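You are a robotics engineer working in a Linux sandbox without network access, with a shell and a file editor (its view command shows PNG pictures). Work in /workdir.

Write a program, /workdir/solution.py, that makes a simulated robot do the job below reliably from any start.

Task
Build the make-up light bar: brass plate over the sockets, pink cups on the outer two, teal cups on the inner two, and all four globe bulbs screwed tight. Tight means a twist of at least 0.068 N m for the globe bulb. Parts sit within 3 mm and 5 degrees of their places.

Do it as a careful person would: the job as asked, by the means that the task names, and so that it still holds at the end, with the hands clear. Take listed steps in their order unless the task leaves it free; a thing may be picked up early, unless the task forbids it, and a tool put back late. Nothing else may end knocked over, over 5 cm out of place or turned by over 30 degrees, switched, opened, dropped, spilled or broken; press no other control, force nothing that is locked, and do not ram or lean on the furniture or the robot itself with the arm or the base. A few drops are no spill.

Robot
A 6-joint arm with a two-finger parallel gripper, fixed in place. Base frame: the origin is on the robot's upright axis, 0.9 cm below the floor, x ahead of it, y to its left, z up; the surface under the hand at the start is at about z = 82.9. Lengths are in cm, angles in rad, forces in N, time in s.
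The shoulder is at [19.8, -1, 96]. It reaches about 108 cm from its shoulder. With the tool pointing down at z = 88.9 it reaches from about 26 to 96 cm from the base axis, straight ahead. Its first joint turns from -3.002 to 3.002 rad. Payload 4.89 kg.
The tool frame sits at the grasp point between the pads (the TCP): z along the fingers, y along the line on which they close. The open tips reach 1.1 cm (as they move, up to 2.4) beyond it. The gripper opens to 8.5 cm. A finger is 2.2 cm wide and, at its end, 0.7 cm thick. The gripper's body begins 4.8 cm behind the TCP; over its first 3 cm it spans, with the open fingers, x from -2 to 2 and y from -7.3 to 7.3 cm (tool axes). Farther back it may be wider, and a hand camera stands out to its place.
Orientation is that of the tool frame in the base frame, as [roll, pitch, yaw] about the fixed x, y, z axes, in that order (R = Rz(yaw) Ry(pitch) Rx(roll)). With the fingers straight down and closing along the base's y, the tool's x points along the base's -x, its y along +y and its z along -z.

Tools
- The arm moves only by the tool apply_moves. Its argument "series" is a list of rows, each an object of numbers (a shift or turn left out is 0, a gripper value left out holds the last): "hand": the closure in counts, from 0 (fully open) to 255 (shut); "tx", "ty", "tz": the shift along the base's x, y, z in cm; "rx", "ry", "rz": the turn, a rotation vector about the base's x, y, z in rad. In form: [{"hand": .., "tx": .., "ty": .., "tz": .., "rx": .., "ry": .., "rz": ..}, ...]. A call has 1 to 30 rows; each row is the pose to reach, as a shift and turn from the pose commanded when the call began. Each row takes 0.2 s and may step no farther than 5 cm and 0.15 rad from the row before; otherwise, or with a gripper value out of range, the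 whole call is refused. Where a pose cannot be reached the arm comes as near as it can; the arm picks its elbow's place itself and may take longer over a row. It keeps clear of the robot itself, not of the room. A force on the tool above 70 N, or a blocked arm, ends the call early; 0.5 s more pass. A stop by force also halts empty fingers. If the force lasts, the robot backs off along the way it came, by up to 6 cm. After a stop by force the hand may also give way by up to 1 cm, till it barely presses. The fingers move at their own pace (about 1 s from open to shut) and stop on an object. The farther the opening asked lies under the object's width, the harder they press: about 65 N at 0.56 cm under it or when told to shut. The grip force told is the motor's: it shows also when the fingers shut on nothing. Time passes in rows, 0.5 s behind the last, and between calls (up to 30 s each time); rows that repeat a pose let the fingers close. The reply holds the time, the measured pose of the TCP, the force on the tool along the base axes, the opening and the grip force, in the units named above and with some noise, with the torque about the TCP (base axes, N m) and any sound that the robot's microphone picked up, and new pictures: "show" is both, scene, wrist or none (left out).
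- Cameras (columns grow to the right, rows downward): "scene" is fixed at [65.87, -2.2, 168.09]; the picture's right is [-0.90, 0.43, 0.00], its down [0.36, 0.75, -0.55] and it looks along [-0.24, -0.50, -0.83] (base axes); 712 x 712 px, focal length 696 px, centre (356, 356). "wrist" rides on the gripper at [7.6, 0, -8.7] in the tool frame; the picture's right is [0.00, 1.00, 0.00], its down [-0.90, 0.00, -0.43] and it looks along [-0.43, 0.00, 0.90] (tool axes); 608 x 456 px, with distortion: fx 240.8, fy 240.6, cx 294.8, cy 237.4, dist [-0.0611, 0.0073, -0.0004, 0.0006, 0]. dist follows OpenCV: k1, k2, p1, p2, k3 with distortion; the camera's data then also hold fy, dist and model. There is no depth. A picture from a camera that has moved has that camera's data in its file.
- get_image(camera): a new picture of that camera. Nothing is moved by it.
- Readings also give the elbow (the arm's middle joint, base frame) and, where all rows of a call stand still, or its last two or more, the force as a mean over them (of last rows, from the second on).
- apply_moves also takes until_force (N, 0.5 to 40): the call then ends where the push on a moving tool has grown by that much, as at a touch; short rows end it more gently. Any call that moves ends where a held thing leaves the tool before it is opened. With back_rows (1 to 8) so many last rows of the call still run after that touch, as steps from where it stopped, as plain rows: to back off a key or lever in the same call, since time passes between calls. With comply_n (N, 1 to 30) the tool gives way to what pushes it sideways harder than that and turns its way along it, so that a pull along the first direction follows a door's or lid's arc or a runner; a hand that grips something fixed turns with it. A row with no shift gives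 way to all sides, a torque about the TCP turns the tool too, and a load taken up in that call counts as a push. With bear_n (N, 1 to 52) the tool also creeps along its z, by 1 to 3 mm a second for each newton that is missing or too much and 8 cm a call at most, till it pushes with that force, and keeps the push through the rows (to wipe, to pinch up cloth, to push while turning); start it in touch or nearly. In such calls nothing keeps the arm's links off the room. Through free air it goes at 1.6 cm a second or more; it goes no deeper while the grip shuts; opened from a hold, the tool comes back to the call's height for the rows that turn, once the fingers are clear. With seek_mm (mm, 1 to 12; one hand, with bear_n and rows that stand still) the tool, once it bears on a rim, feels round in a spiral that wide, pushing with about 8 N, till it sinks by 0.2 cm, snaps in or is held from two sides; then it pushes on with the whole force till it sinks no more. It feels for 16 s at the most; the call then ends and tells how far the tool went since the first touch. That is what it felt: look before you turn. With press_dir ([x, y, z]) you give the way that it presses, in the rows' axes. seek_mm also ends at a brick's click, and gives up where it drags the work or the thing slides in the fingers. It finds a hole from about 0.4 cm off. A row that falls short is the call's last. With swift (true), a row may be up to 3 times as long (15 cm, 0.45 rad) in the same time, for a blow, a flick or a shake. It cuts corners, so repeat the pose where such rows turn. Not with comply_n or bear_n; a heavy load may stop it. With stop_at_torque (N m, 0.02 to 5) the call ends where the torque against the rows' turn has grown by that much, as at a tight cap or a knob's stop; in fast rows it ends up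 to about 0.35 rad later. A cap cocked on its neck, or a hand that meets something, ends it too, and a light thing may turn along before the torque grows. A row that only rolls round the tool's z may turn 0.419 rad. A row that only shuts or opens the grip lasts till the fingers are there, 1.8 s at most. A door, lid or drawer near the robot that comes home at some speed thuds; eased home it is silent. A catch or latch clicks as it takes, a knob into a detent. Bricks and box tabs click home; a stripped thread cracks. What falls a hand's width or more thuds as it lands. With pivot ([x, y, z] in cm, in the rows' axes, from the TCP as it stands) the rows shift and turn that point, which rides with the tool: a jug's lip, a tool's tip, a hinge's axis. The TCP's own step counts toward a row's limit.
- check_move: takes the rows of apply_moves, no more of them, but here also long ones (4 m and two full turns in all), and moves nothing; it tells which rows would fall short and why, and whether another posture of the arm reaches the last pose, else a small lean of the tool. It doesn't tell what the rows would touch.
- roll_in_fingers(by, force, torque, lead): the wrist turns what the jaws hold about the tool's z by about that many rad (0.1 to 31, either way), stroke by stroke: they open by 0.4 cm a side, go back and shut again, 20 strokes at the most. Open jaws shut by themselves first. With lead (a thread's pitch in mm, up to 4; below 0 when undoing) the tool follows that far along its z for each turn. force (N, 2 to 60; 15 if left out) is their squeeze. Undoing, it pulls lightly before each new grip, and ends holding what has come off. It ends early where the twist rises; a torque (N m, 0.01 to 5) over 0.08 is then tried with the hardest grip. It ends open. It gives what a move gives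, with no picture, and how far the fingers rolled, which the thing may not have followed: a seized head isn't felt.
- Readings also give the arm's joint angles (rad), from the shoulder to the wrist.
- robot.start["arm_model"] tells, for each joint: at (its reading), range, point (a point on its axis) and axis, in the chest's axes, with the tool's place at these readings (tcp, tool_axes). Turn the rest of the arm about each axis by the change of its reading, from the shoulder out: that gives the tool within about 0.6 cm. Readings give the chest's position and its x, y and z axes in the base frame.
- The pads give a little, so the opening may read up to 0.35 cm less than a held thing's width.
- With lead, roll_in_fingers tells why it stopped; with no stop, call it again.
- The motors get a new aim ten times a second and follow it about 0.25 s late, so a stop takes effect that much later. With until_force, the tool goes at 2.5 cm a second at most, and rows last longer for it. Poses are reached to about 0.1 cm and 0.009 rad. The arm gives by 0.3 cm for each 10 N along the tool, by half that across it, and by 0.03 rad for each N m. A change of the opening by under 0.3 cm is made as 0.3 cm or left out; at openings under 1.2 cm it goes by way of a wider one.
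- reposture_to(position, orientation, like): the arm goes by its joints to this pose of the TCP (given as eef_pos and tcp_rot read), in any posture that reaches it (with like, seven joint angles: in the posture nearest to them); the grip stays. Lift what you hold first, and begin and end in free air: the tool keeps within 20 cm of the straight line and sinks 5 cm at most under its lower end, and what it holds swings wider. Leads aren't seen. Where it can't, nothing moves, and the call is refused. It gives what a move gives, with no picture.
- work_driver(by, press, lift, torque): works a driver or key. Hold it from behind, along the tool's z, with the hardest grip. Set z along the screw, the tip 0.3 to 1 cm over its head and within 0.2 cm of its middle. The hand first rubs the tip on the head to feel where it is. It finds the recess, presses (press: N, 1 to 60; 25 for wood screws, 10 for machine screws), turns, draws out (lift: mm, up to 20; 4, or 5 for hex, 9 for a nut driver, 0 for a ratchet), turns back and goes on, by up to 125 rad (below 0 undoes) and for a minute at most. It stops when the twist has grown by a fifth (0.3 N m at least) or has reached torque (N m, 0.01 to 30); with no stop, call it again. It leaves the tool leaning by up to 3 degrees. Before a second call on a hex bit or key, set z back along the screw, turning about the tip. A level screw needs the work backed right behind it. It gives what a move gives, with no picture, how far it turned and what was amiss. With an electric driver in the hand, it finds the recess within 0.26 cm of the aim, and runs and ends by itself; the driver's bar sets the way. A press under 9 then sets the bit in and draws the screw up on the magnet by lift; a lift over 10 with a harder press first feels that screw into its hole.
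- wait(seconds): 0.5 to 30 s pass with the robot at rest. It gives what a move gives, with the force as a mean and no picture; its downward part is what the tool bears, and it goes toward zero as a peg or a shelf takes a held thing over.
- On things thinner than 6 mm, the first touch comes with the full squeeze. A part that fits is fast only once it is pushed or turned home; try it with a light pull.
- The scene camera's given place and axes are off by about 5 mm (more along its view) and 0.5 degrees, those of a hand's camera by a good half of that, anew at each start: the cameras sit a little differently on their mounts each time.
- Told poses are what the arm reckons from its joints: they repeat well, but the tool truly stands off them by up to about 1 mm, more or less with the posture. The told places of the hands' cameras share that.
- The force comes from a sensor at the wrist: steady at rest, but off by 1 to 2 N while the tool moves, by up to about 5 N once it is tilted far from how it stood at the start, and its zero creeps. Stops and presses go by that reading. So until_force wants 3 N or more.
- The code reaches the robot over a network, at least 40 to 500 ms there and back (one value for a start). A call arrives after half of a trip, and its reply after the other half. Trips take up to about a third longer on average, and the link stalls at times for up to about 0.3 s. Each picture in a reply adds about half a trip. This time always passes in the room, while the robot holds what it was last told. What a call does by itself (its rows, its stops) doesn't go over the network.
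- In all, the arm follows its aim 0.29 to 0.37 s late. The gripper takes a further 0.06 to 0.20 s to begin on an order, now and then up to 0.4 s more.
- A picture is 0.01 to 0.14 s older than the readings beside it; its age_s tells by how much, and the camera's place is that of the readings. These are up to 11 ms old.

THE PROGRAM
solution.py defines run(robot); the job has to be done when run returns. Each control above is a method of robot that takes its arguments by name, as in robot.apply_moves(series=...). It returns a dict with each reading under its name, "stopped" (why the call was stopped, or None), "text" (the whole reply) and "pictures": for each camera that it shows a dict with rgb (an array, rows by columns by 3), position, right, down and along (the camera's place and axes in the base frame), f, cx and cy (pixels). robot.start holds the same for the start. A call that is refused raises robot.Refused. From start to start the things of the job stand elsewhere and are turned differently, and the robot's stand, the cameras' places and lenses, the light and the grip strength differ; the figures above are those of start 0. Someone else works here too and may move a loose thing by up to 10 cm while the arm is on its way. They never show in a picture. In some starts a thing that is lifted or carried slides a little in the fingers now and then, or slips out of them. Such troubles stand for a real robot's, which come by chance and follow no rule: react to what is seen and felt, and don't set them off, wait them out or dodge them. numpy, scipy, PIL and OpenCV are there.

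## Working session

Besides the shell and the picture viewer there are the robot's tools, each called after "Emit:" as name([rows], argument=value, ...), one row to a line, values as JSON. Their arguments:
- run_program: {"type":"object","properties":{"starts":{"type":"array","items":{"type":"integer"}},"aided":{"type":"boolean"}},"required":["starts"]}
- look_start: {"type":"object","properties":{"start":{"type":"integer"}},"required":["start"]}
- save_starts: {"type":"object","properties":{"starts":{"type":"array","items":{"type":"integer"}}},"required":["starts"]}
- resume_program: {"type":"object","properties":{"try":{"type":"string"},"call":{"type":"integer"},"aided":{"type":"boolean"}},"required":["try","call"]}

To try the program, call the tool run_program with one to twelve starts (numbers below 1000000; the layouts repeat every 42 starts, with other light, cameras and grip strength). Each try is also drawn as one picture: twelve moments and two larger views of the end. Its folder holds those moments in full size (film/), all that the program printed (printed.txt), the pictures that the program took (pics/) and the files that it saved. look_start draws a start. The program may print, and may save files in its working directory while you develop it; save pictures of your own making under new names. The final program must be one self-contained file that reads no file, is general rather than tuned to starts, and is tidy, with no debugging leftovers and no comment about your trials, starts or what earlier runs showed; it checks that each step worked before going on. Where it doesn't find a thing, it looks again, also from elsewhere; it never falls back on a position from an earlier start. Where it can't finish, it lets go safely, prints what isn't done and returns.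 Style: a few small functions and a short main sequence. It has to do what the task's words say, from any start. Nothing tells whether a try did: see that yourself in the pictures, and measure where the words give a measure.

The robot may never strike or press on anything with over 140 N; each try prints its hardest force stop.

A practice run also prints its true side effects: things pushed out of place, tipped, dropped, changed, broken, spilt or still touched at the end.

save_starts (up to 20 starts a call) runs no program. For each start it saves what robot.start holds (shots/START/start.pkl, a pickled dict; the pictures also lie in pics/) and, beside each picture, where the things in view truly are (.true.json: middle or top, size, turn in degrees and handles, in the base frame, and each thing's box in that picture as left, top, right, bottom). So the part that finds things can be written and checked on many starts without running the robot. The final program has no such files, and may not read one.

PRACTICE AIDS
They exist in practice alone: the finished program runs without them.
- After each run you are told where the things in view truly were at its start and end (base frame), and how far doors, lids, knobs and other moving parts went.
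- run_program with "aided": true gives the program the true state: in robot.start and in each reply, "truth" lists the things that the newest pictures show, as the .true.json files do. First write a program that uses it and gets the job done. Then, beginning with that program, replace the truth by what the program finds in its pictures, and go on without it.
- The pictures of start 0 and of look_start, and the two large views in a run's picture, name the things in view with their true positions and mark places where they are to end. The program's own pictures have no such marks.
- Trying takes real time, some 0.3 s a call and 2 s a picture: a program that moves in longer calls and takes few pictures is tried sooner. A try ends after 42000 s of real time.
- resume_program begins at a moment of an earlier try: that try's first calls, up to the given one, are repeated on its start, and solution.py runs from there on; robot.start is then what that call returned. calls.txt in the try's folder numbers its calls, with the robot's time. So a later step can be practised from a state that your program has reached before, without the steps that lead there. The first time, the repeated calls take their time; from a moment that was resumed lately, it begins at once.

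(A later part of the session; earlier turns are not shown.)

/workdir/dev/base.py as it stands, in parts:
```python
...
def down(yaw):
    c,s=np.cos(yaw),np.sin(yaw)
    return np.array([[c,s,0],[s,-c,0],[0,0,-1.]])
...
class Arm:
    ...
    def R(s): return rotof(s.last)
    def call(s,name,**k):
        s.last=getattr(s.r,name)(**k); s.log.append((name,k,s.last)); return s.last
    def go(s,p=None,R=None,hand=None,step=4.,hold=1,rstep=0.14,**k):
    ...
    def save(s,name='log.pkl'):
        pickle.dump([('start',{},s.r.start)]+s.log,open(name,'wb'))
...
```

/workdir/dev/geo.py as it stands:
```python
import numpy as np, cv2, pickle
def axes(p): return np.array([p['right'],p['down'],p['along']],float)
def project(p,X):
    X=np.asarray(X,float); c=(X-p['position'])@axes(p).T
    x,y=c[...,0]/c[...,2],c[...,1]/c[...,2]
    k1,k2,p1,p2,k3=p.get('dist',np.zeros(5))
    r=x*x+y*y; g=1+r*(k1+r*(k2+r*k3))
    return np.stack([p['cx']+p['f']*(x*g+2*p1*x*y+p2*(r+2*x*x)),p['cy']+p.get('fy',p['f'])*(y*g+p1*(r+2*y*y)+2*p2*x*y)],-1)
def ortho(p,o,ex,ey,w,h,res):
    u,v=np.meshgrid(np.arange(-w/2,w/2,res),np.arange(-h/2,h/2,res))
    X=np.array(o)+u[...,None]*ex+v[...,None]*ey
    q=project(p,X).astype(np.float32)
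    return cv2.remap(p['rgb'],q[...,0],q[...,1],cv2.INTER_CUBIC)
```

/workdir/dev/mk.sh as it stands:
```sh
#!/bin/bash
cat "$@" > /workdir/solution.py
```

View /workdir/dev/m1.png

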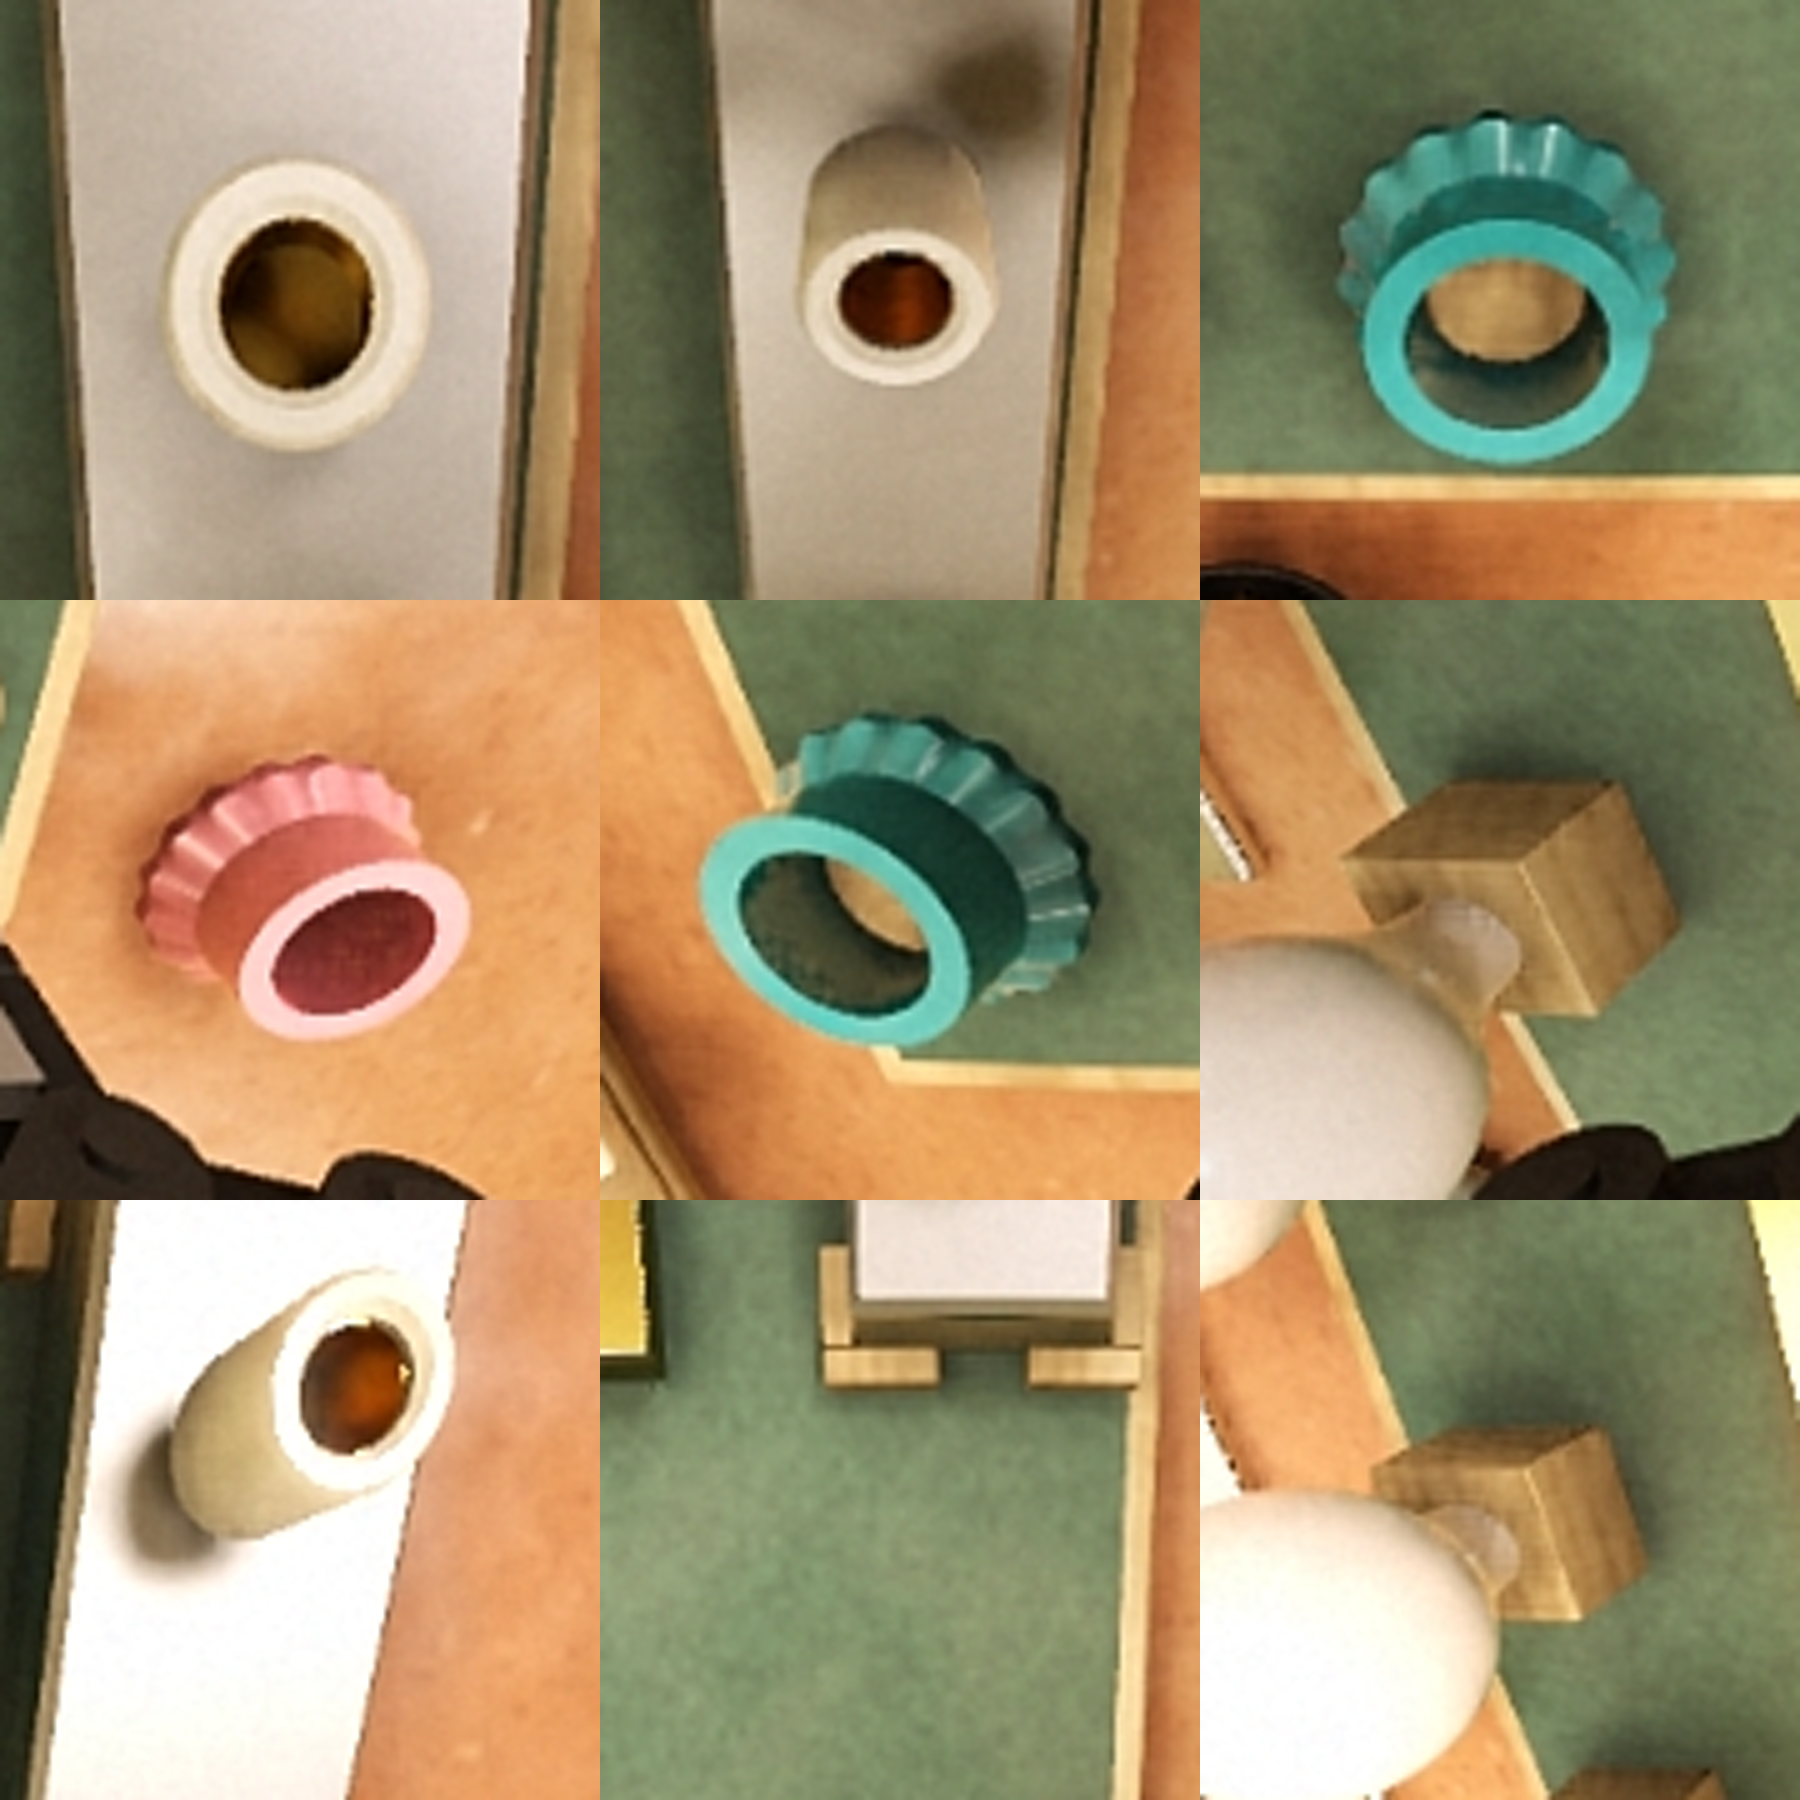

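View /workdir/dev/m2.png

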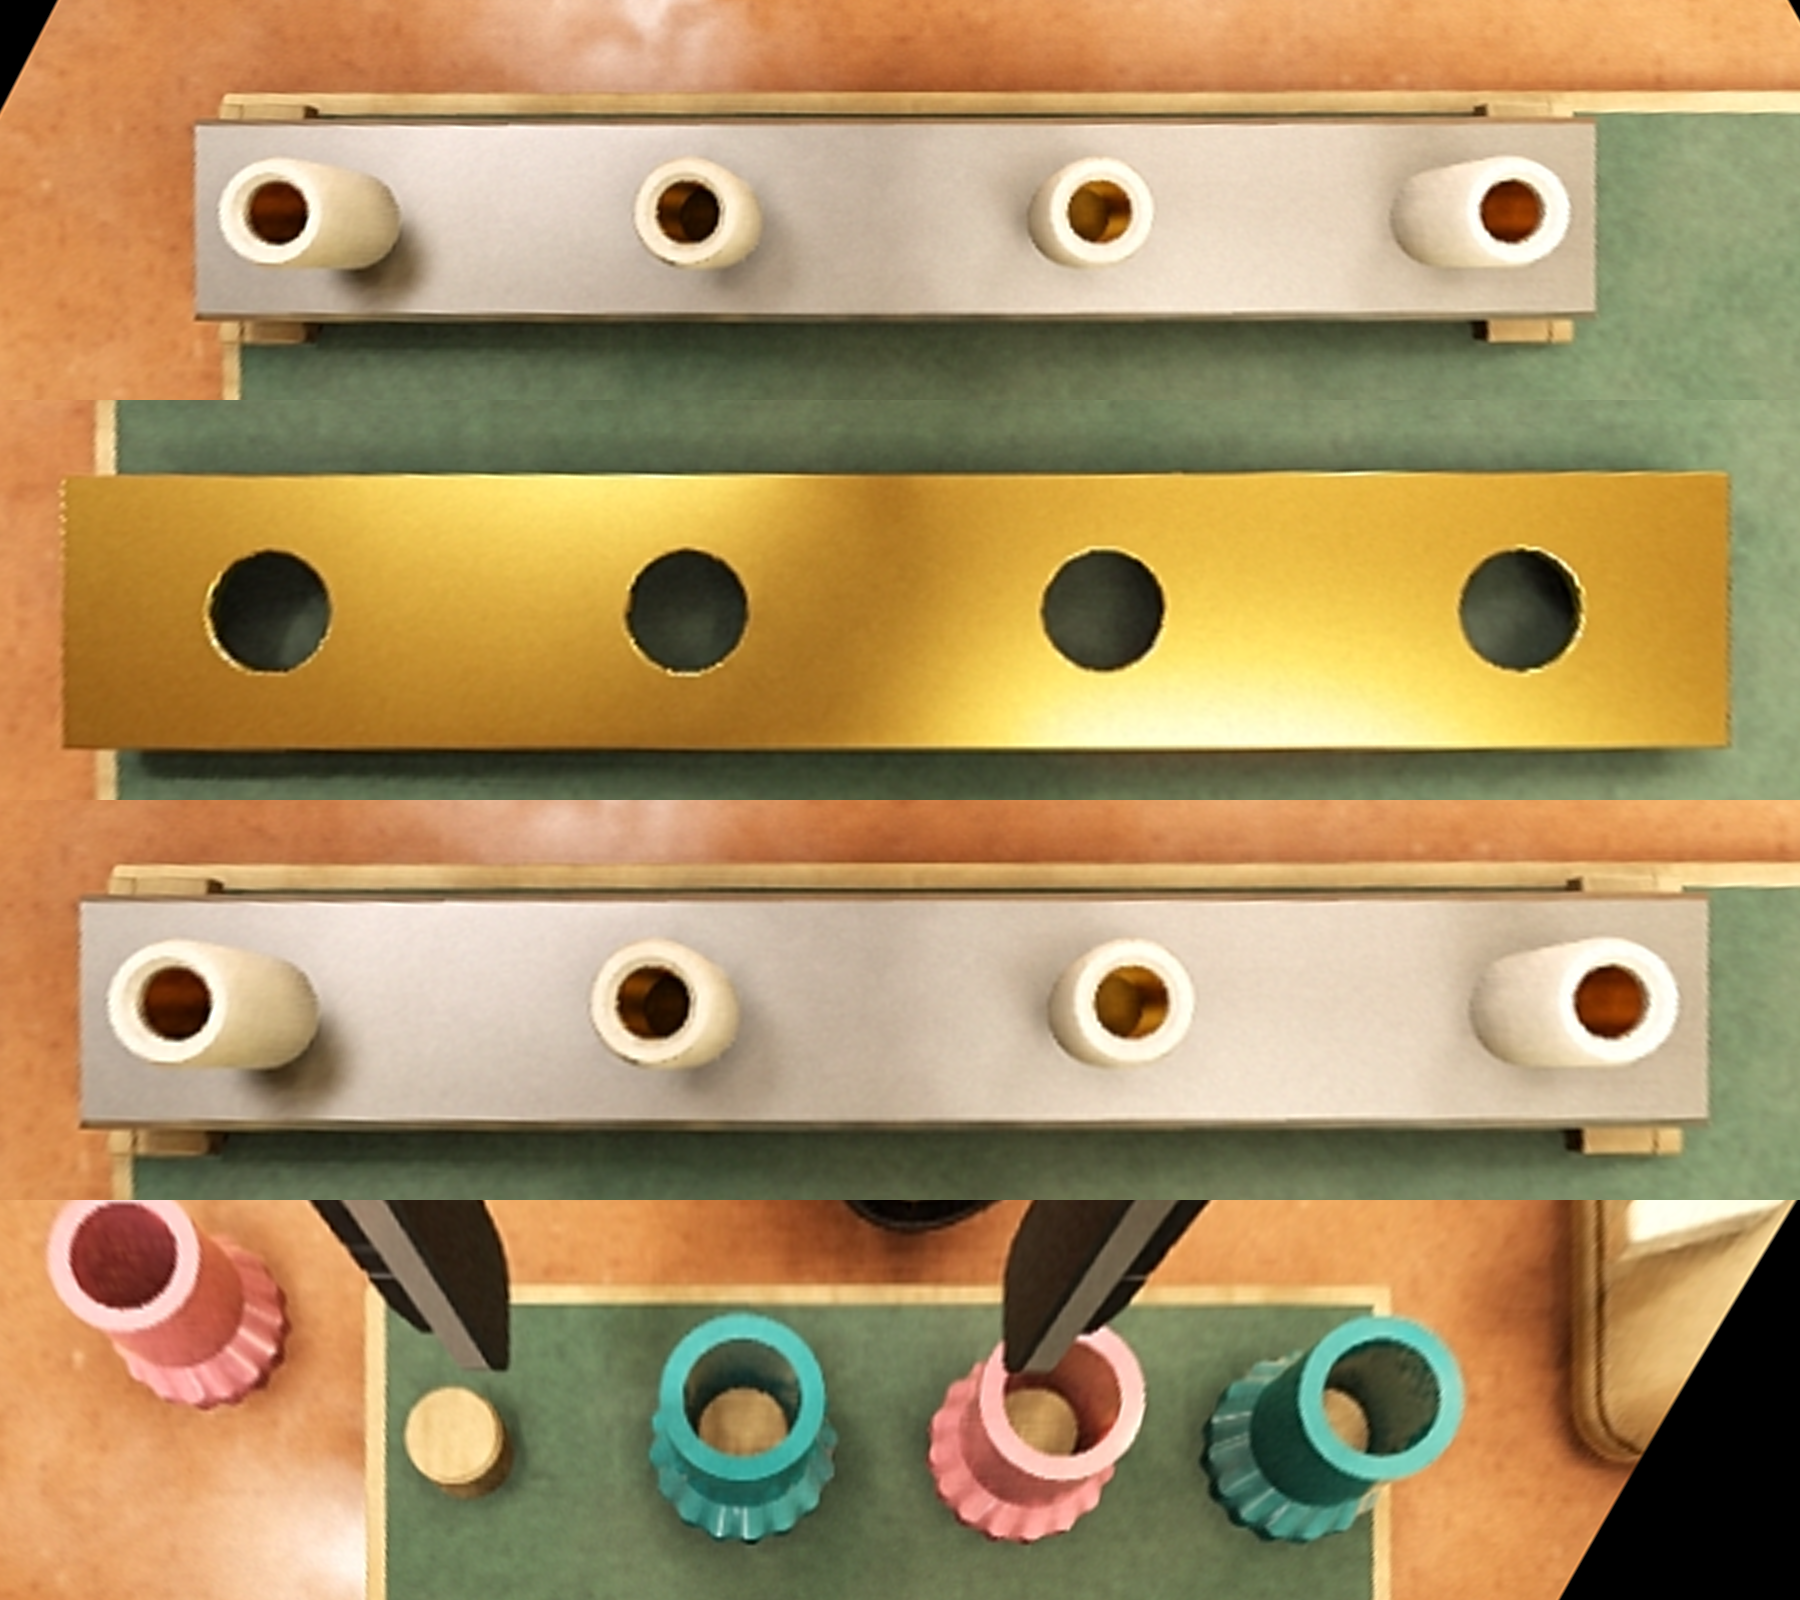

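```bash
cd /workdir/dev; cat > ba0.py <<'E'
from geo import *
from scipy.optimize import least_squares
from scipy.spatial.transform import Rotation as Rot
from scipy.ndimage import gaussian_filter1d
np.set_printoptions(precision=3,suppress=True,linewidth=200)
L=pickle.load(open('../runs/005_start0/log.pkl','rb'))
P=lambda i:L[i][2]['pictures']['wrist']
def rays(p,q):
    K=np.array([[p['f'],0,p['cx']],[0,p.get('fy',p['f']),p['cy']],[0,0,1]])
    u=cv2.undistortPointsIter(q.reshape(-1,1,2).astype(float),K,p.get('dist',np.zeros(5)),None,None,(3,30,1e-8)).reshape(-1,2)
    return np.c_[u,np.ones(len(u))]
def edge(p,c,r,w,sign,n=48):
    a=np.arange(n)*2*np.pi/n; t=np.linspace(-w,w,41)
    d=np.c_[np.cos(a),np.sin(a),0*a]
    X=c+d[:,None]*(r+t)[None,:,None]
    q=project(p,X).astype(np.float32)
    I=cv2.remap(p['rgb'].astype(np.float32),q[...,0],q[...,1],cv2.INTER_CUBIC)
    g=gaussian_filter1d(I,1.5,axis=1,order=1)
    s=sign*g.sum(-1) if sign else np.linalg.norm(g,axis=-1)
    k=s[:,1:-1].argmax(1)+1; i=np.arange(n)
    o=(s[i,k-1]-s[i,k+1])/(2*(s[i,k-1]-2*s[i,k]+s[i,k+1])-1e-9)
    rr=r+t[k]+np.clip(o,-1,1)*(t[1]-t[0])
    return c+d*rr[:,None]
def fit(p,c,r,sign):
    c=np.array(c,float)
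    for w in (.5*r,.4*r,.25*r,.2*r):
        X=edge(p,c,r,w,sign)
        s=least_squares(lambda v:np.hypot(*(X[:,:2]-v[:2]).T)-v[2],[*c[:2],r],loss='cauchy',f_scale=.03)
        c[:2]=s.x[:2]; r=s.x[2]
    return c,r,np.median(abs(s.fun)),rays(p,project(p,X[abs(s.fun)<.06]))
a=np.radians(13);ex=np.array([np.cos(a),np.sin(a),0]);ey=np.array([-np.sin(a),np.cos(a),0])
C=[np.array([38.55,-48.72,88.5])+ex*8.5*k for k in (-1.5,-.5,.5,1.5)]+[np.array([40.6,-57.5,85.6])+ex*8.5*k for k in (-1.5,-.5,.5,1.5)]
Rr=[.62]*4+[1.25]*4
obs=[]
for i in range(1,8):
    p=P(i)
    for j,c in enumerate(C):
        q=project(p,c); v=c-p['position']; ob=np.degrees(np.arccos(-v[2]/np.linalg.norm(v)))
        if 30<q[0]<578 and 25<q[1]<275 and ob<45:
            cc,r,e,ry=fit(p,c,Rr[j],1)
            print(i,j,cc-c,round(r,3),round(e,3),len(ry),round(ob))
            if len(ry)>30: obs.append((i,j,ry))
def res(v,show=False):
    out=[]
    for i,j,ry in obs:
        p=P(i);A=axes(p)
        pos=p['position']+v[:3]@A; A=Rot.from_rotvec(v[3:6]).as_matrix()@A
        d=(ry*[1+v[6],1+v[6],1])@A; c=v[9+3*j:12+3*j]
        X=pos+d*((c[2]-pos[2])/d[:,2])[:,None]
        e=np.hypot(*(X-c)[:,:2].T)-v[7+j//4]
        if show:
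            u=(X-c)[:,:2]; u/=np.linalg.norm(u,axis=1)[:,None]
            print(i,j,np.linalg.lstsq(np.c_[u,np.ones(len(u))],e,rcond=None)[0])
        out.append(e)
    return np.concatenate(out+[v[:3]/.3*.02,v[3:6]/.005*.02,[v[6]/.01*.02]])
s=least_squares(res,np.r_[np.zeros(7),.62,1.25,np.ravel(C)],loss='soft_l1',f_scale=.02)
print(s.x[:3],np.degrees(s.x[3:6]),s.x[6:9]);X=s.x[9:].reshape(-1,3);print(X);print(np.linalg.norm(np.diff(X,axis=0),axis=1));print(s.fun.std())
res(s.x,True)
E
python3 ba0.py
```

```text
1 0 [ 0.43  -0.173  0.   ] 0.596 0.016 45 17
1 1 [ 0.3   -0.171  0.   ] 0.634 0.012 48 16
1 2 [ 0.243 -0.185  0.   ] 0.617 0.023 39 23
1 3 [ 0.146 -0.166  0.   ] 0.596 0.017 45 33
1 4 [ 0.394 -0.013  0.   ] 1.211 0.015 47 8
1 5 [ 0.283 -0.065  0.   ] 1.213 0.017 48 5
1 6 [ 0.175 -0.075  0.   ] 1.227 0.019 47 18
1 7 [ 0.093 -0.092  0.   ] 1.204 0.013 44 29
2 0 [ 0.383 -0.004  0.   ] 0.637 0.005 48 17
2 1 [ 0.198 -0.054  0.   ] 0.647 0.006 48 12
2 4 [0.333 0.205 0.   ] 1.212 0.009 48 28
2 5 [0.144 0.149 0.   ] 1.212 0.007 48 27
2 6 [-0.03   0.105  0.   ] 1.199 0.009 48 38
3 1 [0.282 0.027 0.   ] 0.641 0.005 48 5
3 2 [ 0.045 -0.032  0.   ] 0.646 0.005 48 34
3 5 [0.221 0.29  0.   ] 1.213 0.008 48 32
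3 6 [-0.016  0.23   0.   ] 1.211 0.006 48 40
4 0 [ 0.454 -0.154  0.   ] 0.65 0.009 46 33
4 1 [ 0.289 -0.188  0.   ] 0.64 0.011 48 31
4 4 [0.412 0.047 0.   ] 1.215 0.008 48 15
4 5 [ 0.235 -0.017  0.   ] 1.215 0.01 48 10
4 6 [ 0.051 -0.054  0.   ] 1.21 0.008 48 32
5 0 [ 0.163 -0.204  0.   ] 0.645 0.007 46 38
5 1 [-0.002 -0.23   0.   ] 0.645 0.008 48 16
5 2 [-0.161 -0.259  0.   ] 0.648 0.006 48 15
5 3 [-0.311 -0.276  0.   ] 0.649 0.01 48 38
5 4 [0.118 0.029 0.   ] 1.195 0.019 39 38
5 5 [-0.045 -0.012  0.   ] 1.21 0.01 48 25
5 6 [-0.228 -0.065  0.   ] 1.217 0.013 48 25
5 7 [-0.393 -0.086  0.   ] 1.213 0.01 48 38
6 4 [ 0.193 -0.181  0.   ] 1.211 0.009 48 36
6 5 [ 0.029 -0.211  0.   ] 1.222 0.009 47 16
6 6 [-0.143 -0.241  0.   ] 1.218 0.008 48 10
6 7 [-0.307 -0.265  0.   ] 1.218 0.007 48 32
7 5 [ 0.325 -0.179  0.   ] 1.216 0.008 48 26
7 6 [ 0.162 -0.206  0.   ] 1.215 0.009 48 36
[ 0.082  0.532 -1.742] [ 0.01  -0.236  0.17 ] [0.002 0.651 1.237]
[[ 26.134 -51.577  90.019]
 [ 34.38  -49.632  90.033]
 [ 42.658 -47.671  89.99 ]
 [ 50.965 -45.686  89.984]
 [ 28.197 -60.31   87.012]
 [ 36.456 -58.371  87.015]
 [ 44.718 -56.423  87.034]
 [ 53.015 -54.461  87.032]]
[ 8.471  8.507  8.541 27.223  8.483  8.489  8.525]
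0.025767439724631594
1 0 [ 0.003 -0.044 -0.051]
1 1 [-0.014 -0.008 -0.013]
1 2 [ 0.021 -0.008 -0.034]
1 3 [-0.012  0.001 -0.046]
1 4 [ 0.005  0.003 -0.012]
1 5 [ 0.006 -0.012 -0.01 ]
1 6 [-0.001 -0.006  0.002]
1 7 [-0.007 -0.01  -0.019]
2 0 [ 0.002 -0.002 -0.003]
2 1 [-0.007 -0.013  0.007]
2 4 [ 0.009  0.002 -0.001]
2 5 [-0.003 -0.009 -0.001]
2 6 [-0.009 -0.011 -0.014]
3 1 [-0.001  0.005  0.006]
3 2 [-0.009 -0.01   0.014]
3 5 [-0.001  0.013  0.008]
3 6 [-0.018  0.01   0.005]
4 0 [-0.011  0.013  0.01 ]
4 1 [0.008 0.011 0.002]
4 4 [0.001 0.009 0.003]
4 5 [ 0.012 -0.006  0.004]
4 6 [ 0.007 -0.004 -0.001]
5 0 [ 0.01  -0.002  0.004]
5 1 [0.009 0.007 0.005]
5 2 [-0.     0.008  0.01 ]
5 3 [0.005 0.003 0.011]
5 4 [-0.005  0.019 -0.018]
5 5 [ 0.006  0.02  -0.003]
5 6 [0.01  0.007 0.006]
5 7 [0.014 0.007 0.004]
6 4 [-0.025 -0.041 -0.005]
6 5 [-0.018 -0.021  0.009]
6 6 [-0.01  -0.012  0.006]
6 7 [-0.011 -0.003  0.01 ]
7 5 [-0.004  0.012  0.006]
7 6 [0.022 0.02  0.006]
```

```bash
cd /workdir; cat > dev/e2.py <<'E'

def run(robot):
    a=Arm(robot)
    c=np.array([40.6,-57.5,84.1]); ang=np.radians(13)
    K=Rot.from_euler('z',ang).as_matrix()
    W=lambda x,y,z: c+K@np.array([x,y,z])
    def err(p,R): return np.r_[p-a.p,Rot.from_matrix(R@a.R.T).as_rotvec()*100]
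    for (x,y,z,yaw,rx,ry) in [(0,0,14,np.pi/2,0,0),(0,9,14,np.pi,0,0),(0,6,14,np.pi/2,-.4,0),(0,2,14,np.pi/2,.25,0),(6,9,14,np.pi,0,.35),(-6,9,14,3*np.pi/2,0,0),(0,9,8,np.pi,0,0)]:
        p=W(x,y,z);R=K@Rot.from_rotvec([rx,ry,0]).as_matrix()@down(yaw)
        r=a.go(p,R,hold=0); print('first',err(p,R))
        for i in range(3):
            r=a.go(p,R,hold=0); print('   corr',err(p,R),r['clock'])
        r=a.call('get_image',camera='wrist')
    print(r.keys(), r['text'])
    for d in ([.05,0,0],[.05,0,0],[-.05,0,0],[-.05,0,0],[0,.05,0],[0,.05,0],[0,-.05,0],[0,-.05,0],[0,0,-1],[0,0,-1],[0,0,1],[0,0,1],[0,0,-.2],[0,0,-.2]):
        p0,R0=a.p,a.R
        a.call('apply_moves',series=[dict(tx=d[0],ty=d[1],tz=d[2])]); print(d,-err(p0,R0))
    print(robot.check_move(series=[dict(tx=70)]))
    a.save()
E
dev/mk.sh dev/base.py dev/e2.py
```

```text
(no output)
```

Emit:
run_program(starts=[0])

```text
start 0: the program crashed; ended at 6 s after 5 calls; force stops 0; side effects: none; picture: runs/006_start0/film.png
truly, at the start (base frame, cm): brass cover plate middle [40.6, -57.5, 84.9], turned -167.0 degrees; fluted socket cup middle [72.6, -32.1, 83.9], turned -151.0 degrees; fluted socket cup middle [71.9, -46.6, 85.1], turned -167.0 degrees; fluted socket cup middle [75.0, -59.5, 85.1], turned -167.0 degrees; fluted socket cup middle [73.4, -53.1, 85.1], turned -167.0 degrees; globe bulb middle [51.7, -64.3, 88.5], turned -167.0 degrees; globe bulb middle [43.9, -66.1, 88.5], turned -167.0 degrees; globe bulb middle [36.1, -68.0, 88.5], turned -167.0 degrees; globe bulb middle [28.3, -69.8, 88.5], turned -167.0 degrees; curling wand switch middle [11.4, -63.4, 87.4], turned to -0.0 degrees (shut 0.0, open 50.0); curling wand middle [1.7, -66.2, 84.8],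 turned -167.0 degrees; light bar base middle [38.5, -48.7, 86.4], turned -167.0 degrees; rechargeable cell middle [13.7, -73.7, 83.8], turned -147.0 degrees; lavender oil bottle pump middle [-4.0, -78.7, 98.6], slid to -0.0 (shut 0.0, open 1.4); roller drawer middle [14.0, -43.2, 70.8], slid to 0.0 (shut 0.0, open 24.0); lavender oil bottle middle [-3.9, -79.3, 89.6], turned -167.0 degrees
truly, at the end (base frame, cm): brass cover plate middle [40.6, -57.5, 84.9], turned -167.0 degrees; fluted socket cup middle [72.6, -32.1, 83.9], turned -151.0 degrees; fluted socket cup middle [71.9, -46.6, 85.1], turned -167.0 degrees; fluted socket cup middle [75.0, -59.5, 85.1], turned -167.0 degrees; fluted socket cup middle [73.4, -53.1, 85.1], turned -167.0 degrees; globe bulb middle [51.7, -64.3, 88.5], turned -167.0 degrees; globe bulb middle [43.9, -66.1, 88.5], turned -167.0 degrees; globe bulb middle [36.1, -68.0, 88.5], turned -167.0 degrees; globe bulb middle [28.3, -69.8, 88.5], turned -167.0 degrees; light bar base middle [38.5, -48.7, 86.4], turned -167.0 degrees; light bar work board middle [50.0, -55.2, 84.6], turned -167.0 degrees; nail lamp button middle [42.4, -83.8, 93.8], slid to -0.0 (shut 0.0, open 0.3); nail lamp middle [47.3, -80.5, 88.2], turned -167.0 degrees; wax heat dial middle [65.5, -66.2, 86.9], turned to 0.0 degrees (shut 0.0, open 140.0); curling wand switch middle [11.4, -63.4, 87.4], turned to -0.0 degrees (shut 0.0, open 50.0); wax warmer middle [67.5, -74.7, 86.7], turned -167.0 degrees
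truly, parts that move: curling wand switch turns from 0 (shut) to 50 (open) degrees: -0 at the start, -0 to -0 on the way, -0 at the end; lavender oil bottle pump slides from 0 (shut) to 14 (open) mm: -0 at the start, -0 to -0 on the way, -0 at the end; roller drawer slides from 0 (shut) to 240 (open) mm: 0 at the start, 0 to 0 on the way, 0 at the end; nail lamp button slides from 0 (shut) to 3 (open) mm: -0 at the start, -0 to -0 on the way, -0 at the end; wax heat dial turns from 0 (shut) to 140 (open) degrees: 0 at the start, 0 to 0 on the way, 0 at the end
first [-0.02  -0.06   0.03  -0.231  0.11   0.169]
   corr [ 0.05   0.04   0.02  -0.231  0.11  -0.031] 3.9
   corr [ 0.03   0.04  -0.07   0.568 -0.237 -0.03 ] 4.8
   corr [-0.12  -0.01   0.02  -0.036  0.155 -0.031] 5.8
Traceback (most recent call last):
  File "solution.py", line 45, in run
    r=a.go(p,R,hold=0); print('first',err(p,R))
  File "solution.py", line 19, in go
    d=p-s.p; w=Rot.from_matrix(R@s.R.T).as_rotvec()
        ^^^
  File "solution.py", line 12, in p
    def p(s): return np.array(s.last['eef_pos'])
                              ~~~~~~^^^^^^^^^^^
KeyError: 'eef_pos'
```

```bash
cd /workdir; python3 - <<'E'
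s=open('dev/base.py').read()
s=s.replace("s.last=getattr(s.r,name)(**k); s.log.append((name,k,s.last)); return s.last","r=getattr(s.r,name)(**k); s.log.append((name,k,r))\n        if 'eef_pos' in r: s.last=r\n        return r")
open('dev/base.py','w').write(s)
s=open('dev/e2.py').read()
s=s.replace("print('   corr',err(p,R),r['clock'])","print('   corr',err(p,R),r['clock'],r['joint angles'])")
s=s.replace("        r=a.call('get_image'","        r=a.call('apply_moves',series=[{}]); print('   still',err(p,R),r['joint angles'])\n        r=a.call('wait',seconds=1); print('   wait',err(p,R))\n        r=a.call('get_image'")
open('dev/e2.py','w').write(s)
E
dev/mk.sh dev/base.py dev/e2.py
```

```text
(no output)
```

Emit:
run_program(starts=[0], aided=true)

```text
start 0: the program ran to its end; ended at 74 s after 64 calls; force stops 0; side effects: none; picture: runs/007_start0/film.png
truly, at the start (base frame, cm): brass cover plate middle [40.6, -57.5, 84.9], turned -167.0 degrees; fluted socket cup middle [72.6, -32.1, 83.9], turned -151.0 degrees; fluted socket cup middle [71.9, -46.6, 85.1], turned -167.0 degrees; fluted socket cup middle [75.0, -59.5, 85.1], turned -167.0 degrees; fluted socket cup middle [73.4, -53.1, 85.1], turned -167.0 degrees; globe bulb middle [51.7, -64.3, 88.5], turned -167.0 degrees; globe bulb middle [43.9, -66.1, 88.5], turned -167.0 degrees; globe bulb middle [36.1, -68.0, 88.5], turned -167.0 degrees; globe bulb middle [28.3, -69.8, 88.5], turned -167.0 degrees; curling wand switch middle [11.4, -63.4, 87.4], turned to -0.0 degrees (shut 0.0, open 50.0); curling wand middle [1.7, -66.2, 84.8], turned -167.0 degrees; light bar base middle [38.5, -48.7, 86.4], turned -167.0 degrees; rechargeable cell middle [13.7, -73.7,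 83.8], turned -147.0 degrees; lavender oil bottle pump middle [-4.0, -78.7, 98.6], slid to -0.0 (shut 0.0, open 1.4); roller drawer middle [14.0, -43.2, 70.8], slid to 0.0 (shut 0.0, open 24.0); lavender oil bottle middle [-3.9, -79.3, 89.6], turned -167.0 degrees
truly, at the end (base frame, cm): brass cover plate middle [40.6, -57.5, 84.9], turned -167.0 degrees; fluted socket cup middle [72.6, -32.1, 83.9], turned -151.0 degrees; fluted socket cup middle [71.9, -46.6, 85.1], turned -167.0 degrees; fluted socket cup middle [75.0, -59.5, 85.1], turned -167.0 degrees; fluted socket cup middle [73.4, -53.1, 85.1], turned -167.0 degrees; globe bulb middle [51.7, -64.3, 88.5], turned -167.0 degrees; globe bulb middle [43.9, -66.1, 88.5], turned -167.0 degrees; globe bulb middle [36.1, -68.0, 88.5], turned -167.0 degrees; light bar base middle [38.5, -48.7, 86.4], turned -167.0 degrees; light bar work board middle [50.0, -55.2, 84.6], turned -167.0 degrees; wax heat dial middle [65.5, -66.2, 86.9], turned to 0.0 degrees (shut 0.0, open 140.0); roller drawer middle [14.0, -43.2, 70.8], slid to 0.0 (shut 0.0, open 24.0); nail lamp button middle [42.4, -83.8, 93.8], slid to -0.0 (shut 0.0, open 0.3); wide middle drawer middle [62.9, -31.5, 72.6], slid to 0.0 (shut 0.0, open 24.0); nail lamp middle [47.3, -80.5, 88.2], turned -167.0 degrees; wax warmer middle [67.5, -74.7, 86.7], turned -167.0 degrees
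truly, parts that move: curling wand switch turns from 0 (shut) to 50 (open) degrees: -0 at the start, -0 to -0 on the way, -0 at the end; lavender oil bottle pump slides from 0 (shut) to 14 (open) mm: -0 at the start, -0 to -0 on the way, -0 at the end; roller drawer slides from 0 (shut) to 240 (open) mm: 0 at the start, 0 to 0 on the way, 0 at the end; nail lamp button slides from 0 (shut) to 3 (open) mm: -0 at the start, -0 to -0 on the way, -0 at the end; wax heat dial turns from 0 (shut) to 140 (open) degrees: 0 at the start, 0 to 0 on the way, 0 at the end; wide middle drawer slides from 0 (shut) to 240 (open) mm: 0 at the start, 0 to 0 on the way, 0 at the end
{'name': 'brass cover plate', 'centre': [40.6, -57.5, 84.9], 'size': [34.0, 5.6, 1.5], 'yaw': -167.0, 'tilt': 0, 'foot_top_z': [84.1, 85.6]}, {'name': 'fluted socket cup', 'centre': [72.6, -32.1, 83.9], 'size': [4.3, 4.3, 2.0], 'yaw': -151.0, 'tilt': 0, 'foot_top_z': [82.9, 84.9]}, {'name': 'fluted socket cup', 'centre': [71.9, -46.6, 85.1], 'size': [4.3, 4.3, 2.0], 'yaw': -167.0, 'tilt': 0, 'foot_top_z': [84.1, 86.1]}, {'name': 'fluted socket cup', 'centre': [75.0, -59.5, 85.1], 'size': [4.3, 4.3, 2.0], 'yaw': -167.0, 'tilt': 0, 'foot_top_z': [84.1, 86.1]}, {'name': 'fluted socket cup', 'centre': [73.4, -53.1, 85.1], 'size': [4.3, 4.3, 2.0], 'yaw': -167.0, 'tilt': 0, 'foot_top_z': [84.1, 86.1]}, {'name': 'globe bulb', 'centre': [51.7, -64.3, 88.5], 'size': [5.0, 5.0, 7.9], 'yaw': -167.0, 'tilt': 0, 'foot_top_z': [84.5, 92.4]}, {'name': 'globe bulb', 'centre': [43.9, -66.1, 88.5], 'size': [5.0, 5.0, 7.9], 'yaw': -167.0, 'tilt': 0, 'foot_top_z': [84.5, 92.4]}, {'name': 'globe bulb', 'centre': [36.1, -68.0, 88.5], 'size': [5.0, 5.0, 7.9], 'yaw': -167.0, 'tilt': 0, 'foot_top_z': [84.5, 92.4]}, {'name': 'globe bulb',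 'centre': [28.3, -69.8, 88.5], 'size': [5.0, 5.0, 7.9], 'yaw': -167.0, 'tilt': 0, 'foot_top_z': [84.5, 92.4]}, {'name': 'light bar base', 'centre': [38.5, -48.7, 86.4], 'size': [33.2, 4.8, 4.6], 'yaw': -167.0, 'tilt': 0, 'foot_top_z': [84.1, 88.7]}, {'name': 'light bar work board', 'centre': [50.0, -55.2, 84.6], 'size': [55.0, 25.0, 3.4], 'yaw': -167.0, 'tilt': 0, 'foot_top_z': [82.9, 86.3]}, {'name': 'curling wand switch', 'centre': [11.4, -63.4, 87.4], 'handles': [[11.3, -63.2, 87.9]], 'moves': 'turns', 'axis': [0.97, 0.23, 0.0], 'pivot': [11.5, -63.9, 86.3], 'now': -0.0, 'shut_open': [0.0, 50.0]}, {'name': 'wax heat dial', 'centre': [65.5, -66.2, 86.9], 'handles': [[65.3, -65.7, 86.9]], 'moves': 'turns', 'axis': [0.23, -0.97, 0.0], 'pivot': [65.7, -67.0, 86.9], 'now': 0.0, 'shut_open': [0.0, 140.0]}, {'name': 'roller drawer', 'centre': [14.0, -43.2, 70.8], 'handles': [[10.9, -30.3, 70.7]], 'moves': 'slides', 'axis': [-0.23, 0.97, 0.0], 'now': 0.0, 'shut_open': [0.0, 24.0]}, {'name': 'nail lamp button', 'centre': [42.4, -83.8, 93.8], 'handles': [[42.4, -83.8, 94.1]], 'moves': 'slides', 'axis': [0.0, 0.0, -1.0], 'now': -0.0, 'shut_open': [0.0, 0.3]}, {'name': 'wide middle drawer', 'centre': [62.9, -31.5, 72.6], 'handles': [[59.8, -18.7, 74.1]], 'moves': 'slides', 'axis': [-0.23, 0.97, 0.0], 'now': 0.0, 'shut_open': [0.0, 24.0]}], 'pictures': {}}
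```

```bash
cd /workdir; cat $(ls -d runs/* | tail -1)/printed.txt
```

```text
first [-0.05   0.02  -0.02  -0.257 -0.222  0.169]
   corr [ 0.     0.02  -0.04  -0.186 -0.085 -0.031] 3.7 [-1.23, 0.45, 0.0, 1.431, 1.878, 1.571, 0.113]
   corr [ 0.08  -0.03   0.06  -0.186 -0.085 -0.031] 4.7 [-1.23, 0.449, 0.0, 1.435, 1.881, 1.571, 0.113]
   corr [-0.01  -0.03  -0.02   0.646  0.313 -0.032] 5.7 [-1.23, 0.445, 0.0, 1.44, 1.892, 1.571, 0.113]
   still [-0.02  -0.02   0.     0.646  0.313 -0.032] [-1.23, 0.445, 0.0, 1.44, 1.892, 1.571, 0.113]
   wait [-0.02  -0.02   0.     0.646  0.313 -0.032]
first [ 0.025 -0.021  0.01   0.418 -0.21  -0.571]
   corr [-0.085  0.009 -0.01  -0.395  0.115  0.33 ] 12.6 [-1.213, 0.258, 0.0, 1.698, 1.953, 1.569, -1.435]
   corr [ 0.005 -0.001  0.    -0.395  0.115  0.33 ] 13.6 [-1.213, 0.257, 0.0, 1.7, 1.955, 1.569, -1.436]
   corr [ 0.015 -0.001  0.     0.417 -0.212  0.329] 14.6 [-1.211, 0.255, 0.0, 1.703, 1.962, 1.574, -1.433]
   still [ 0.015  0.009  0.     0.417 -0.212  0.329] [-1.211, 0.255, 0.0, 1.703, 1.962, 1.574, -1.433]
   wait [ 0.015  0.009  0.     0.417 -0.212  0.329]
first [ 0.    -0.024  0.     0.368 -0.253 -0.591]
   corr [ 0.    -0.014 -0.01  -0.464  0.234  0.43 ] 21.6 [-1.197, 0.206, 0.0, 1.932, 2.529, 1.627, 0.14]
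   corr [ 0.    -0.024  0.     0.368 -0.254 -0.491] 22.5 [-1.196, 0.204, 0.0, 1.936, 2.539, 1.628, 0.131]
   corr [-0.01  -0.004 -0.02  -0.464  0.234  0.43 ] 23.5 [-1.197, 0.206, 0.0, 1.93, 2.529, 1.627, 0.14]
   still [-0.01  -0.014 -0.02  -0.464  0.234  0.43 ] [-1.197, 0.206, 0.0, 1.93, 2.529, 1.627, 0.14]
   wait [ 0.    -0.014 -0.02  -0.464  0.234  0.43 ]
first [ 0.01   0.109  0.05   0.16   0.195 -0.092]
   corr [-0.02   0.009  0.02   0.355  0.241 -0.292] 29.1 [-1.236, 0.534, 0.0, 1.258, 1.548, 1.545, 0.101]
   corr [ 0.07  -0.041 -0.08   0.025 -0.55  -0.27 ] 30.1 [-1.236, 0.536, 0.0, 1.253, 1.538, 1.55, 0.105]
   corr [-0.05   0.009  0.04  -0.37   0.272  0.458] 31.0 [-1.237, 0.538, 0.0, 1.253, 1.539, 1.539, 0.106]
   still [-0.05  -0.001  0.06  -0.37   0.272  0.458] [-1.237, 0.538, 0.0, 1.253, 1.539, 1.539, 0.106]
   wait [-0.05  -0.001  0.05  -0.37   0.272  0.458]
first [ 0.012 -0.051 -0.02  -0.105  0.284  0.044]
   corr [ 0.042  0.039 -0.02  -0.105  0.284  0.144] 38.0 [-0.984, 0.405, 0.0, 1.503, 1.778, 1.894, -1.189]
   corr [-0.128 -0.031  0.08   0.325 -0.746  0.175] 39.0 [-0.977, 0.41, 0.0, 1.497, 1.775, 1.904, -1.18]
   corr [ 0.042  0.049 -0.06  -0.145  0.377 -0.55 ] 39.9 [-0.984, 0.403, 0.0, 1.504, 1.782, 1.895, -1.196]
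   still [ 0.032  0.039 -0.04  -0.123  0.279 -0.55 ] [-0.984, 0.403, 0.0, 1.504, 1.782, 1.895, -1.196]
   wait [ 0.032  0.039 -0.05  -0.123  0.279 -0.55 ]
first [-0.311 -0.13  -0.02   0.603 -0.446  4.511]
   corr [-0.411 -0.09  -0.01   0.623 -0.545  4.711] 46.9 [-1.309, 0.216, 0.0, 1.756, 1.976, 1.578, -3.058]
   corr [-0.411 -0.09  -0.01   0.799 -0.406  4.712] 47.9 [-1.309, 0.215, 0.0, 1.756, 1.976, 1.578, -3.058]
   corr [-0.461 -0.15  -0.01   0.476 -1.289  3.811] 48.8 [-1.304, 0.218, 0.0, 1.751, 1.969, 1.585, -3.063]
   still [-0.451 -0.13  -0.01   0.456 -1.191  3.811] [-1.306, 0.218, 0.0, 1.751, 1.969, 1.585, -3.063]
   wait [-0.451 -0.13  -0.01   0.456 -1.191  3.811]
first [ 0.005 -0.021  0.01  -0.111 -0.231  0.33 ]
   corr [ 0.025 -0.021  0.01  -0.11  -0.231  0.13 ] 55.6 [-1.211, 0.321, 0.0, 1.785, 2.105, 1.573, -1.436]
   corr [ 0.025 -0.021  0.01  -0.11  -0.231  0.13 ] 56.6 [-1.211, 0.321, 0.0, 1.785, 2.105, 1.573, -1.436]
   corr [-0.115  0.009 -0.01   0.238  0.568  0.131] 57.6 [-1.213, 0.319, 0.0, 1.791, 2.114, 1.566, -1.438]
   still [-0.095  0.009 -0.01   0.238  0.568  0.131] [-1.213, 0.319, 0.0, 1.791, 2.114, 1.566, -1.438]
   wait [-0.105  0.009 -0.01   0.238  0.568  0.131]
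dict_keys(['stopped', 'text', 'taken', 'truth', 'pictures']) taken
[0.05, 0, 0] [-0. -0. -0. -0. -0. -0.]
[0.05, 0, 0] [ 0.09 -0.06 -0.02 -0.   -0.   -0.  ]
[-0.05, 0, 0] [-0. -0. -0. -0. -0. -0.]
[-0.05, 0, 0] [-0.1   0.07 -0.   -0.   -0.   -0.  ]
[0, 0.05, 0] [ 0.01 -0.   -0.   -0.   -0.   -0.  ]
[0, 0.05, 0] [-0. -0. -0. -0. -0. -0.]
[0, -0.05, 0] [-0. -0. -0. -0. -0. -0.]
[0, -0.05, 0] [-0. -0. -0. -0. -0. -0.]
[0, 0, -1] [-0.02 -0.02 -0.95 -0.   -0.   -0.  ]
[0, 0, -1] [ 0.02 -0.02 -1.04 -0.   -0.   -0.  ]
[0, 0, 1] [-0.02   0.02   1.03  -0.097 -0.022 -0.   ]
[0, 0, 1] [-0.01   0.01   0.98   0.097  0.022  0.   ]
[0, 0, -0.2] [ 0.04 -0.03 -0.19 -0.   -0.   -0.  ]
[0, 0, -0.2] [-0.01 -0.01 -0.22 -0.   -0.   -0.  ]
{'stopped': None, 'text': 'would fall short: row 1 (row 1: joint 3 at its end (1 is at the shoulder); short by 26.5 cm and 0.0 rad; no clear posture reaches the last pose from here)', 'would fall short': 'row 1 (row 1: joint 3 at its end (1 is at the shoulder); short by 26.5 cm and 0.0 rad; no clear posture reaches the last pose from here)', 'truth': [{'name': 'brass cover plate', 'centre': [40.6, -57.5, 84.9], 'size': [34.0, 5.6, 1.5], 'yaw': -167.0, 'tilt': 0, 'foot_top_z': [84.1, 85.6]}, {'name': 'fluted socket cup', 'centre': [72.6, -32.1, 83.9], 'size': [4.3, 4.3, 2.0], 'yaw': -151.0, 'tilt': 0, 'foot_top_z': [82.9, 84.9]}, {'name': 'fluted socket cup', 'centre': [71.9, -46.6, 85.1], 'size': [4.3, 4.3, 2.0], 'yaw': -167.0, 'tilt': 0, 'foot_top_z': [84.1, 86.1]}, {'name': 'fluted socket cup', 'centre': [75.0, -59.5, 85.1], 'size': [4.3, 4.3, 2.0], 'yaw': -167.0, 'tilt': 0, 'foot_top_z': [84.1, 86.1]}, {'name': 'fluted socket cup', 'centre': [73.4, -53.1, 85.1], 'size': [4.3, 4.3, 2.0], 'yaw': -167.0, 'tilt': 0, 'foot_top_z': [84.1, 86.1]}, {'name': 'globe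 bulb', 'centre': [51.7, -64.3, 88.5], 'size': [5.0, 5.0, 7.9], 'yaw': -167.0, 'tilt': 0, 'foot_top_z': [84.5, 92.4]}, {'name': 'globe bulb', 'centre': [43.9, -66.1, 88.5], 'size': [5.0, 5.0, 7.9], 'yaw': -167.0, 'tilt': 0, 'foot_top_z': [84.5, 92.4]}, {'name': 'globe bulb', 'centre': [36.1, -68.0, 88.5], 'size': [5.0, 5.0, 7.9], 'yaw': -167.0, 'tilt': 0, 'foot_top_z': [84.5, 92.4]}, {'name': 'globe bulb', 'centre': [28.3, -69.8, 88.5], 'size': [5.0, 5.0, 7.9], 'yaw': -167.0, 'tilt': 0, 'foot_top_z': [84.5, 92.4]}, {'name': 'light bar base', 'centre': [38.5, -48.7, 86.4], 'size': [33.2, 4.8, 4.6], 'yaw': -167.0, 'tilt': 0, 'foot_top_z': [84.1, 88.7]}, {'name': 'light bar work board', 'centre': [50.0, -55.2, 84.6], 'size': [55.0, 25.0, 3.4], 'yaw': -167.0, 'tilt': 0, 'foot_top_z': [82.9, 86.3]}, {'name': 'curling wand switch', 'centre': [11.4, -63.4, 87.4], 'handles': [[11.3, -63.2, 87.9]], 'moves': 'turns', 'axis': [0.97, 0.23, 0.0], 'pivot': [11.5, -63.9, 86.3], 'now': -0.0, 'shut_open': [0.0, 50.0]}, {'name': 'wax heat dial', 'centre': [65.5, -66.2, 86.9], 'handles': [[65.3, -65.7, 86.9]], 'moves': 'turns', 'axis': [0.23, -0.97, 0.0], 'pivot': [65.7, -67.0, 86.9], 'now': 0.0, 'shut_open': [0.0, 140.0]}, {'name': 'roller drawer', 'centre': [14.0, -43.2, 70.8], 'handles': [[10.9, -30.3, 70.7]], 'moves': 'slides', 'axis': [-0.23, 0.97, 0.0], 'now': 0.0, 'shut_open': [0.0, 24.0]}, {'name': 'nail lamp button', 'centre': [42.4, -83.8, 93.8], 'handles': [[42.4, -83.8, 94.1]], 'moves': 'slides', 'axis': [0.0, 0.0, -1.0], 'now': -0.0, 'shut_open': [0.0, 0.3]}, {'name': 'wide middle drawer', 'centre': [62.9, -31.5, 72.6], 'handles': [[59.8, -18.7, 74.1]], 'moves': 'slides', 'axis': [-0.23, 0.97, 0.0], 'now': 0.0, 'shut_open': [0.0, 24.0]}], 'pictures': {}}
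```

```bash
cd /workdir; cat > dev/e3.py <<'E'

def run(robot):
    a=Arm(robot)
    P0,R0=a.p,a.R
    cp,cR=a.p.copy(),a.R.copy()
    def step(d,n=1,**k):
        nonlocal cp,cR
        d=np.array(d,float)
        a.call('apply_moves',series=[dict(zip(('tx','ty','tz','rx','ry','rz'),map(float,d*(i+1)/n))) for i in range(n)],**k)
        cp=cp+d[:3]; cR=Rot.from_rotvec(d[3:]).as_matrix()@cR
        print(d,'meas-cmd',a.p-cp,Rot.from_matrix(a.R@cR.T).as_rotvec()*100,'meas',a.p,a.last['tcp_rot'])
    step([20,0,-12,0,0,.2],8)
    for i in range(12): step([.03,0,0,0,0,0])
    for i in range(8): step([-.03,0,0,0,0,0])
    for i in range(10): step([0,0,0,0,0,.003])
    for i in range(6): step([0,0,0,0,0,-.003])
    for i in range(8): step([0,0,0,.003,0,0])
    rs=np.random.RandomState(0)
    for i in range(12): step(rs.uniform(-1,1,6)*[1,1,1,.03,.03,.03])
    for i in range(6): step(rs.uniform(-1,1,6)*[3,3,1,.1,.1,.1],5)
E
dev/mk.sh dev/base.py dev/e3.py
```

```text
(no output)
```

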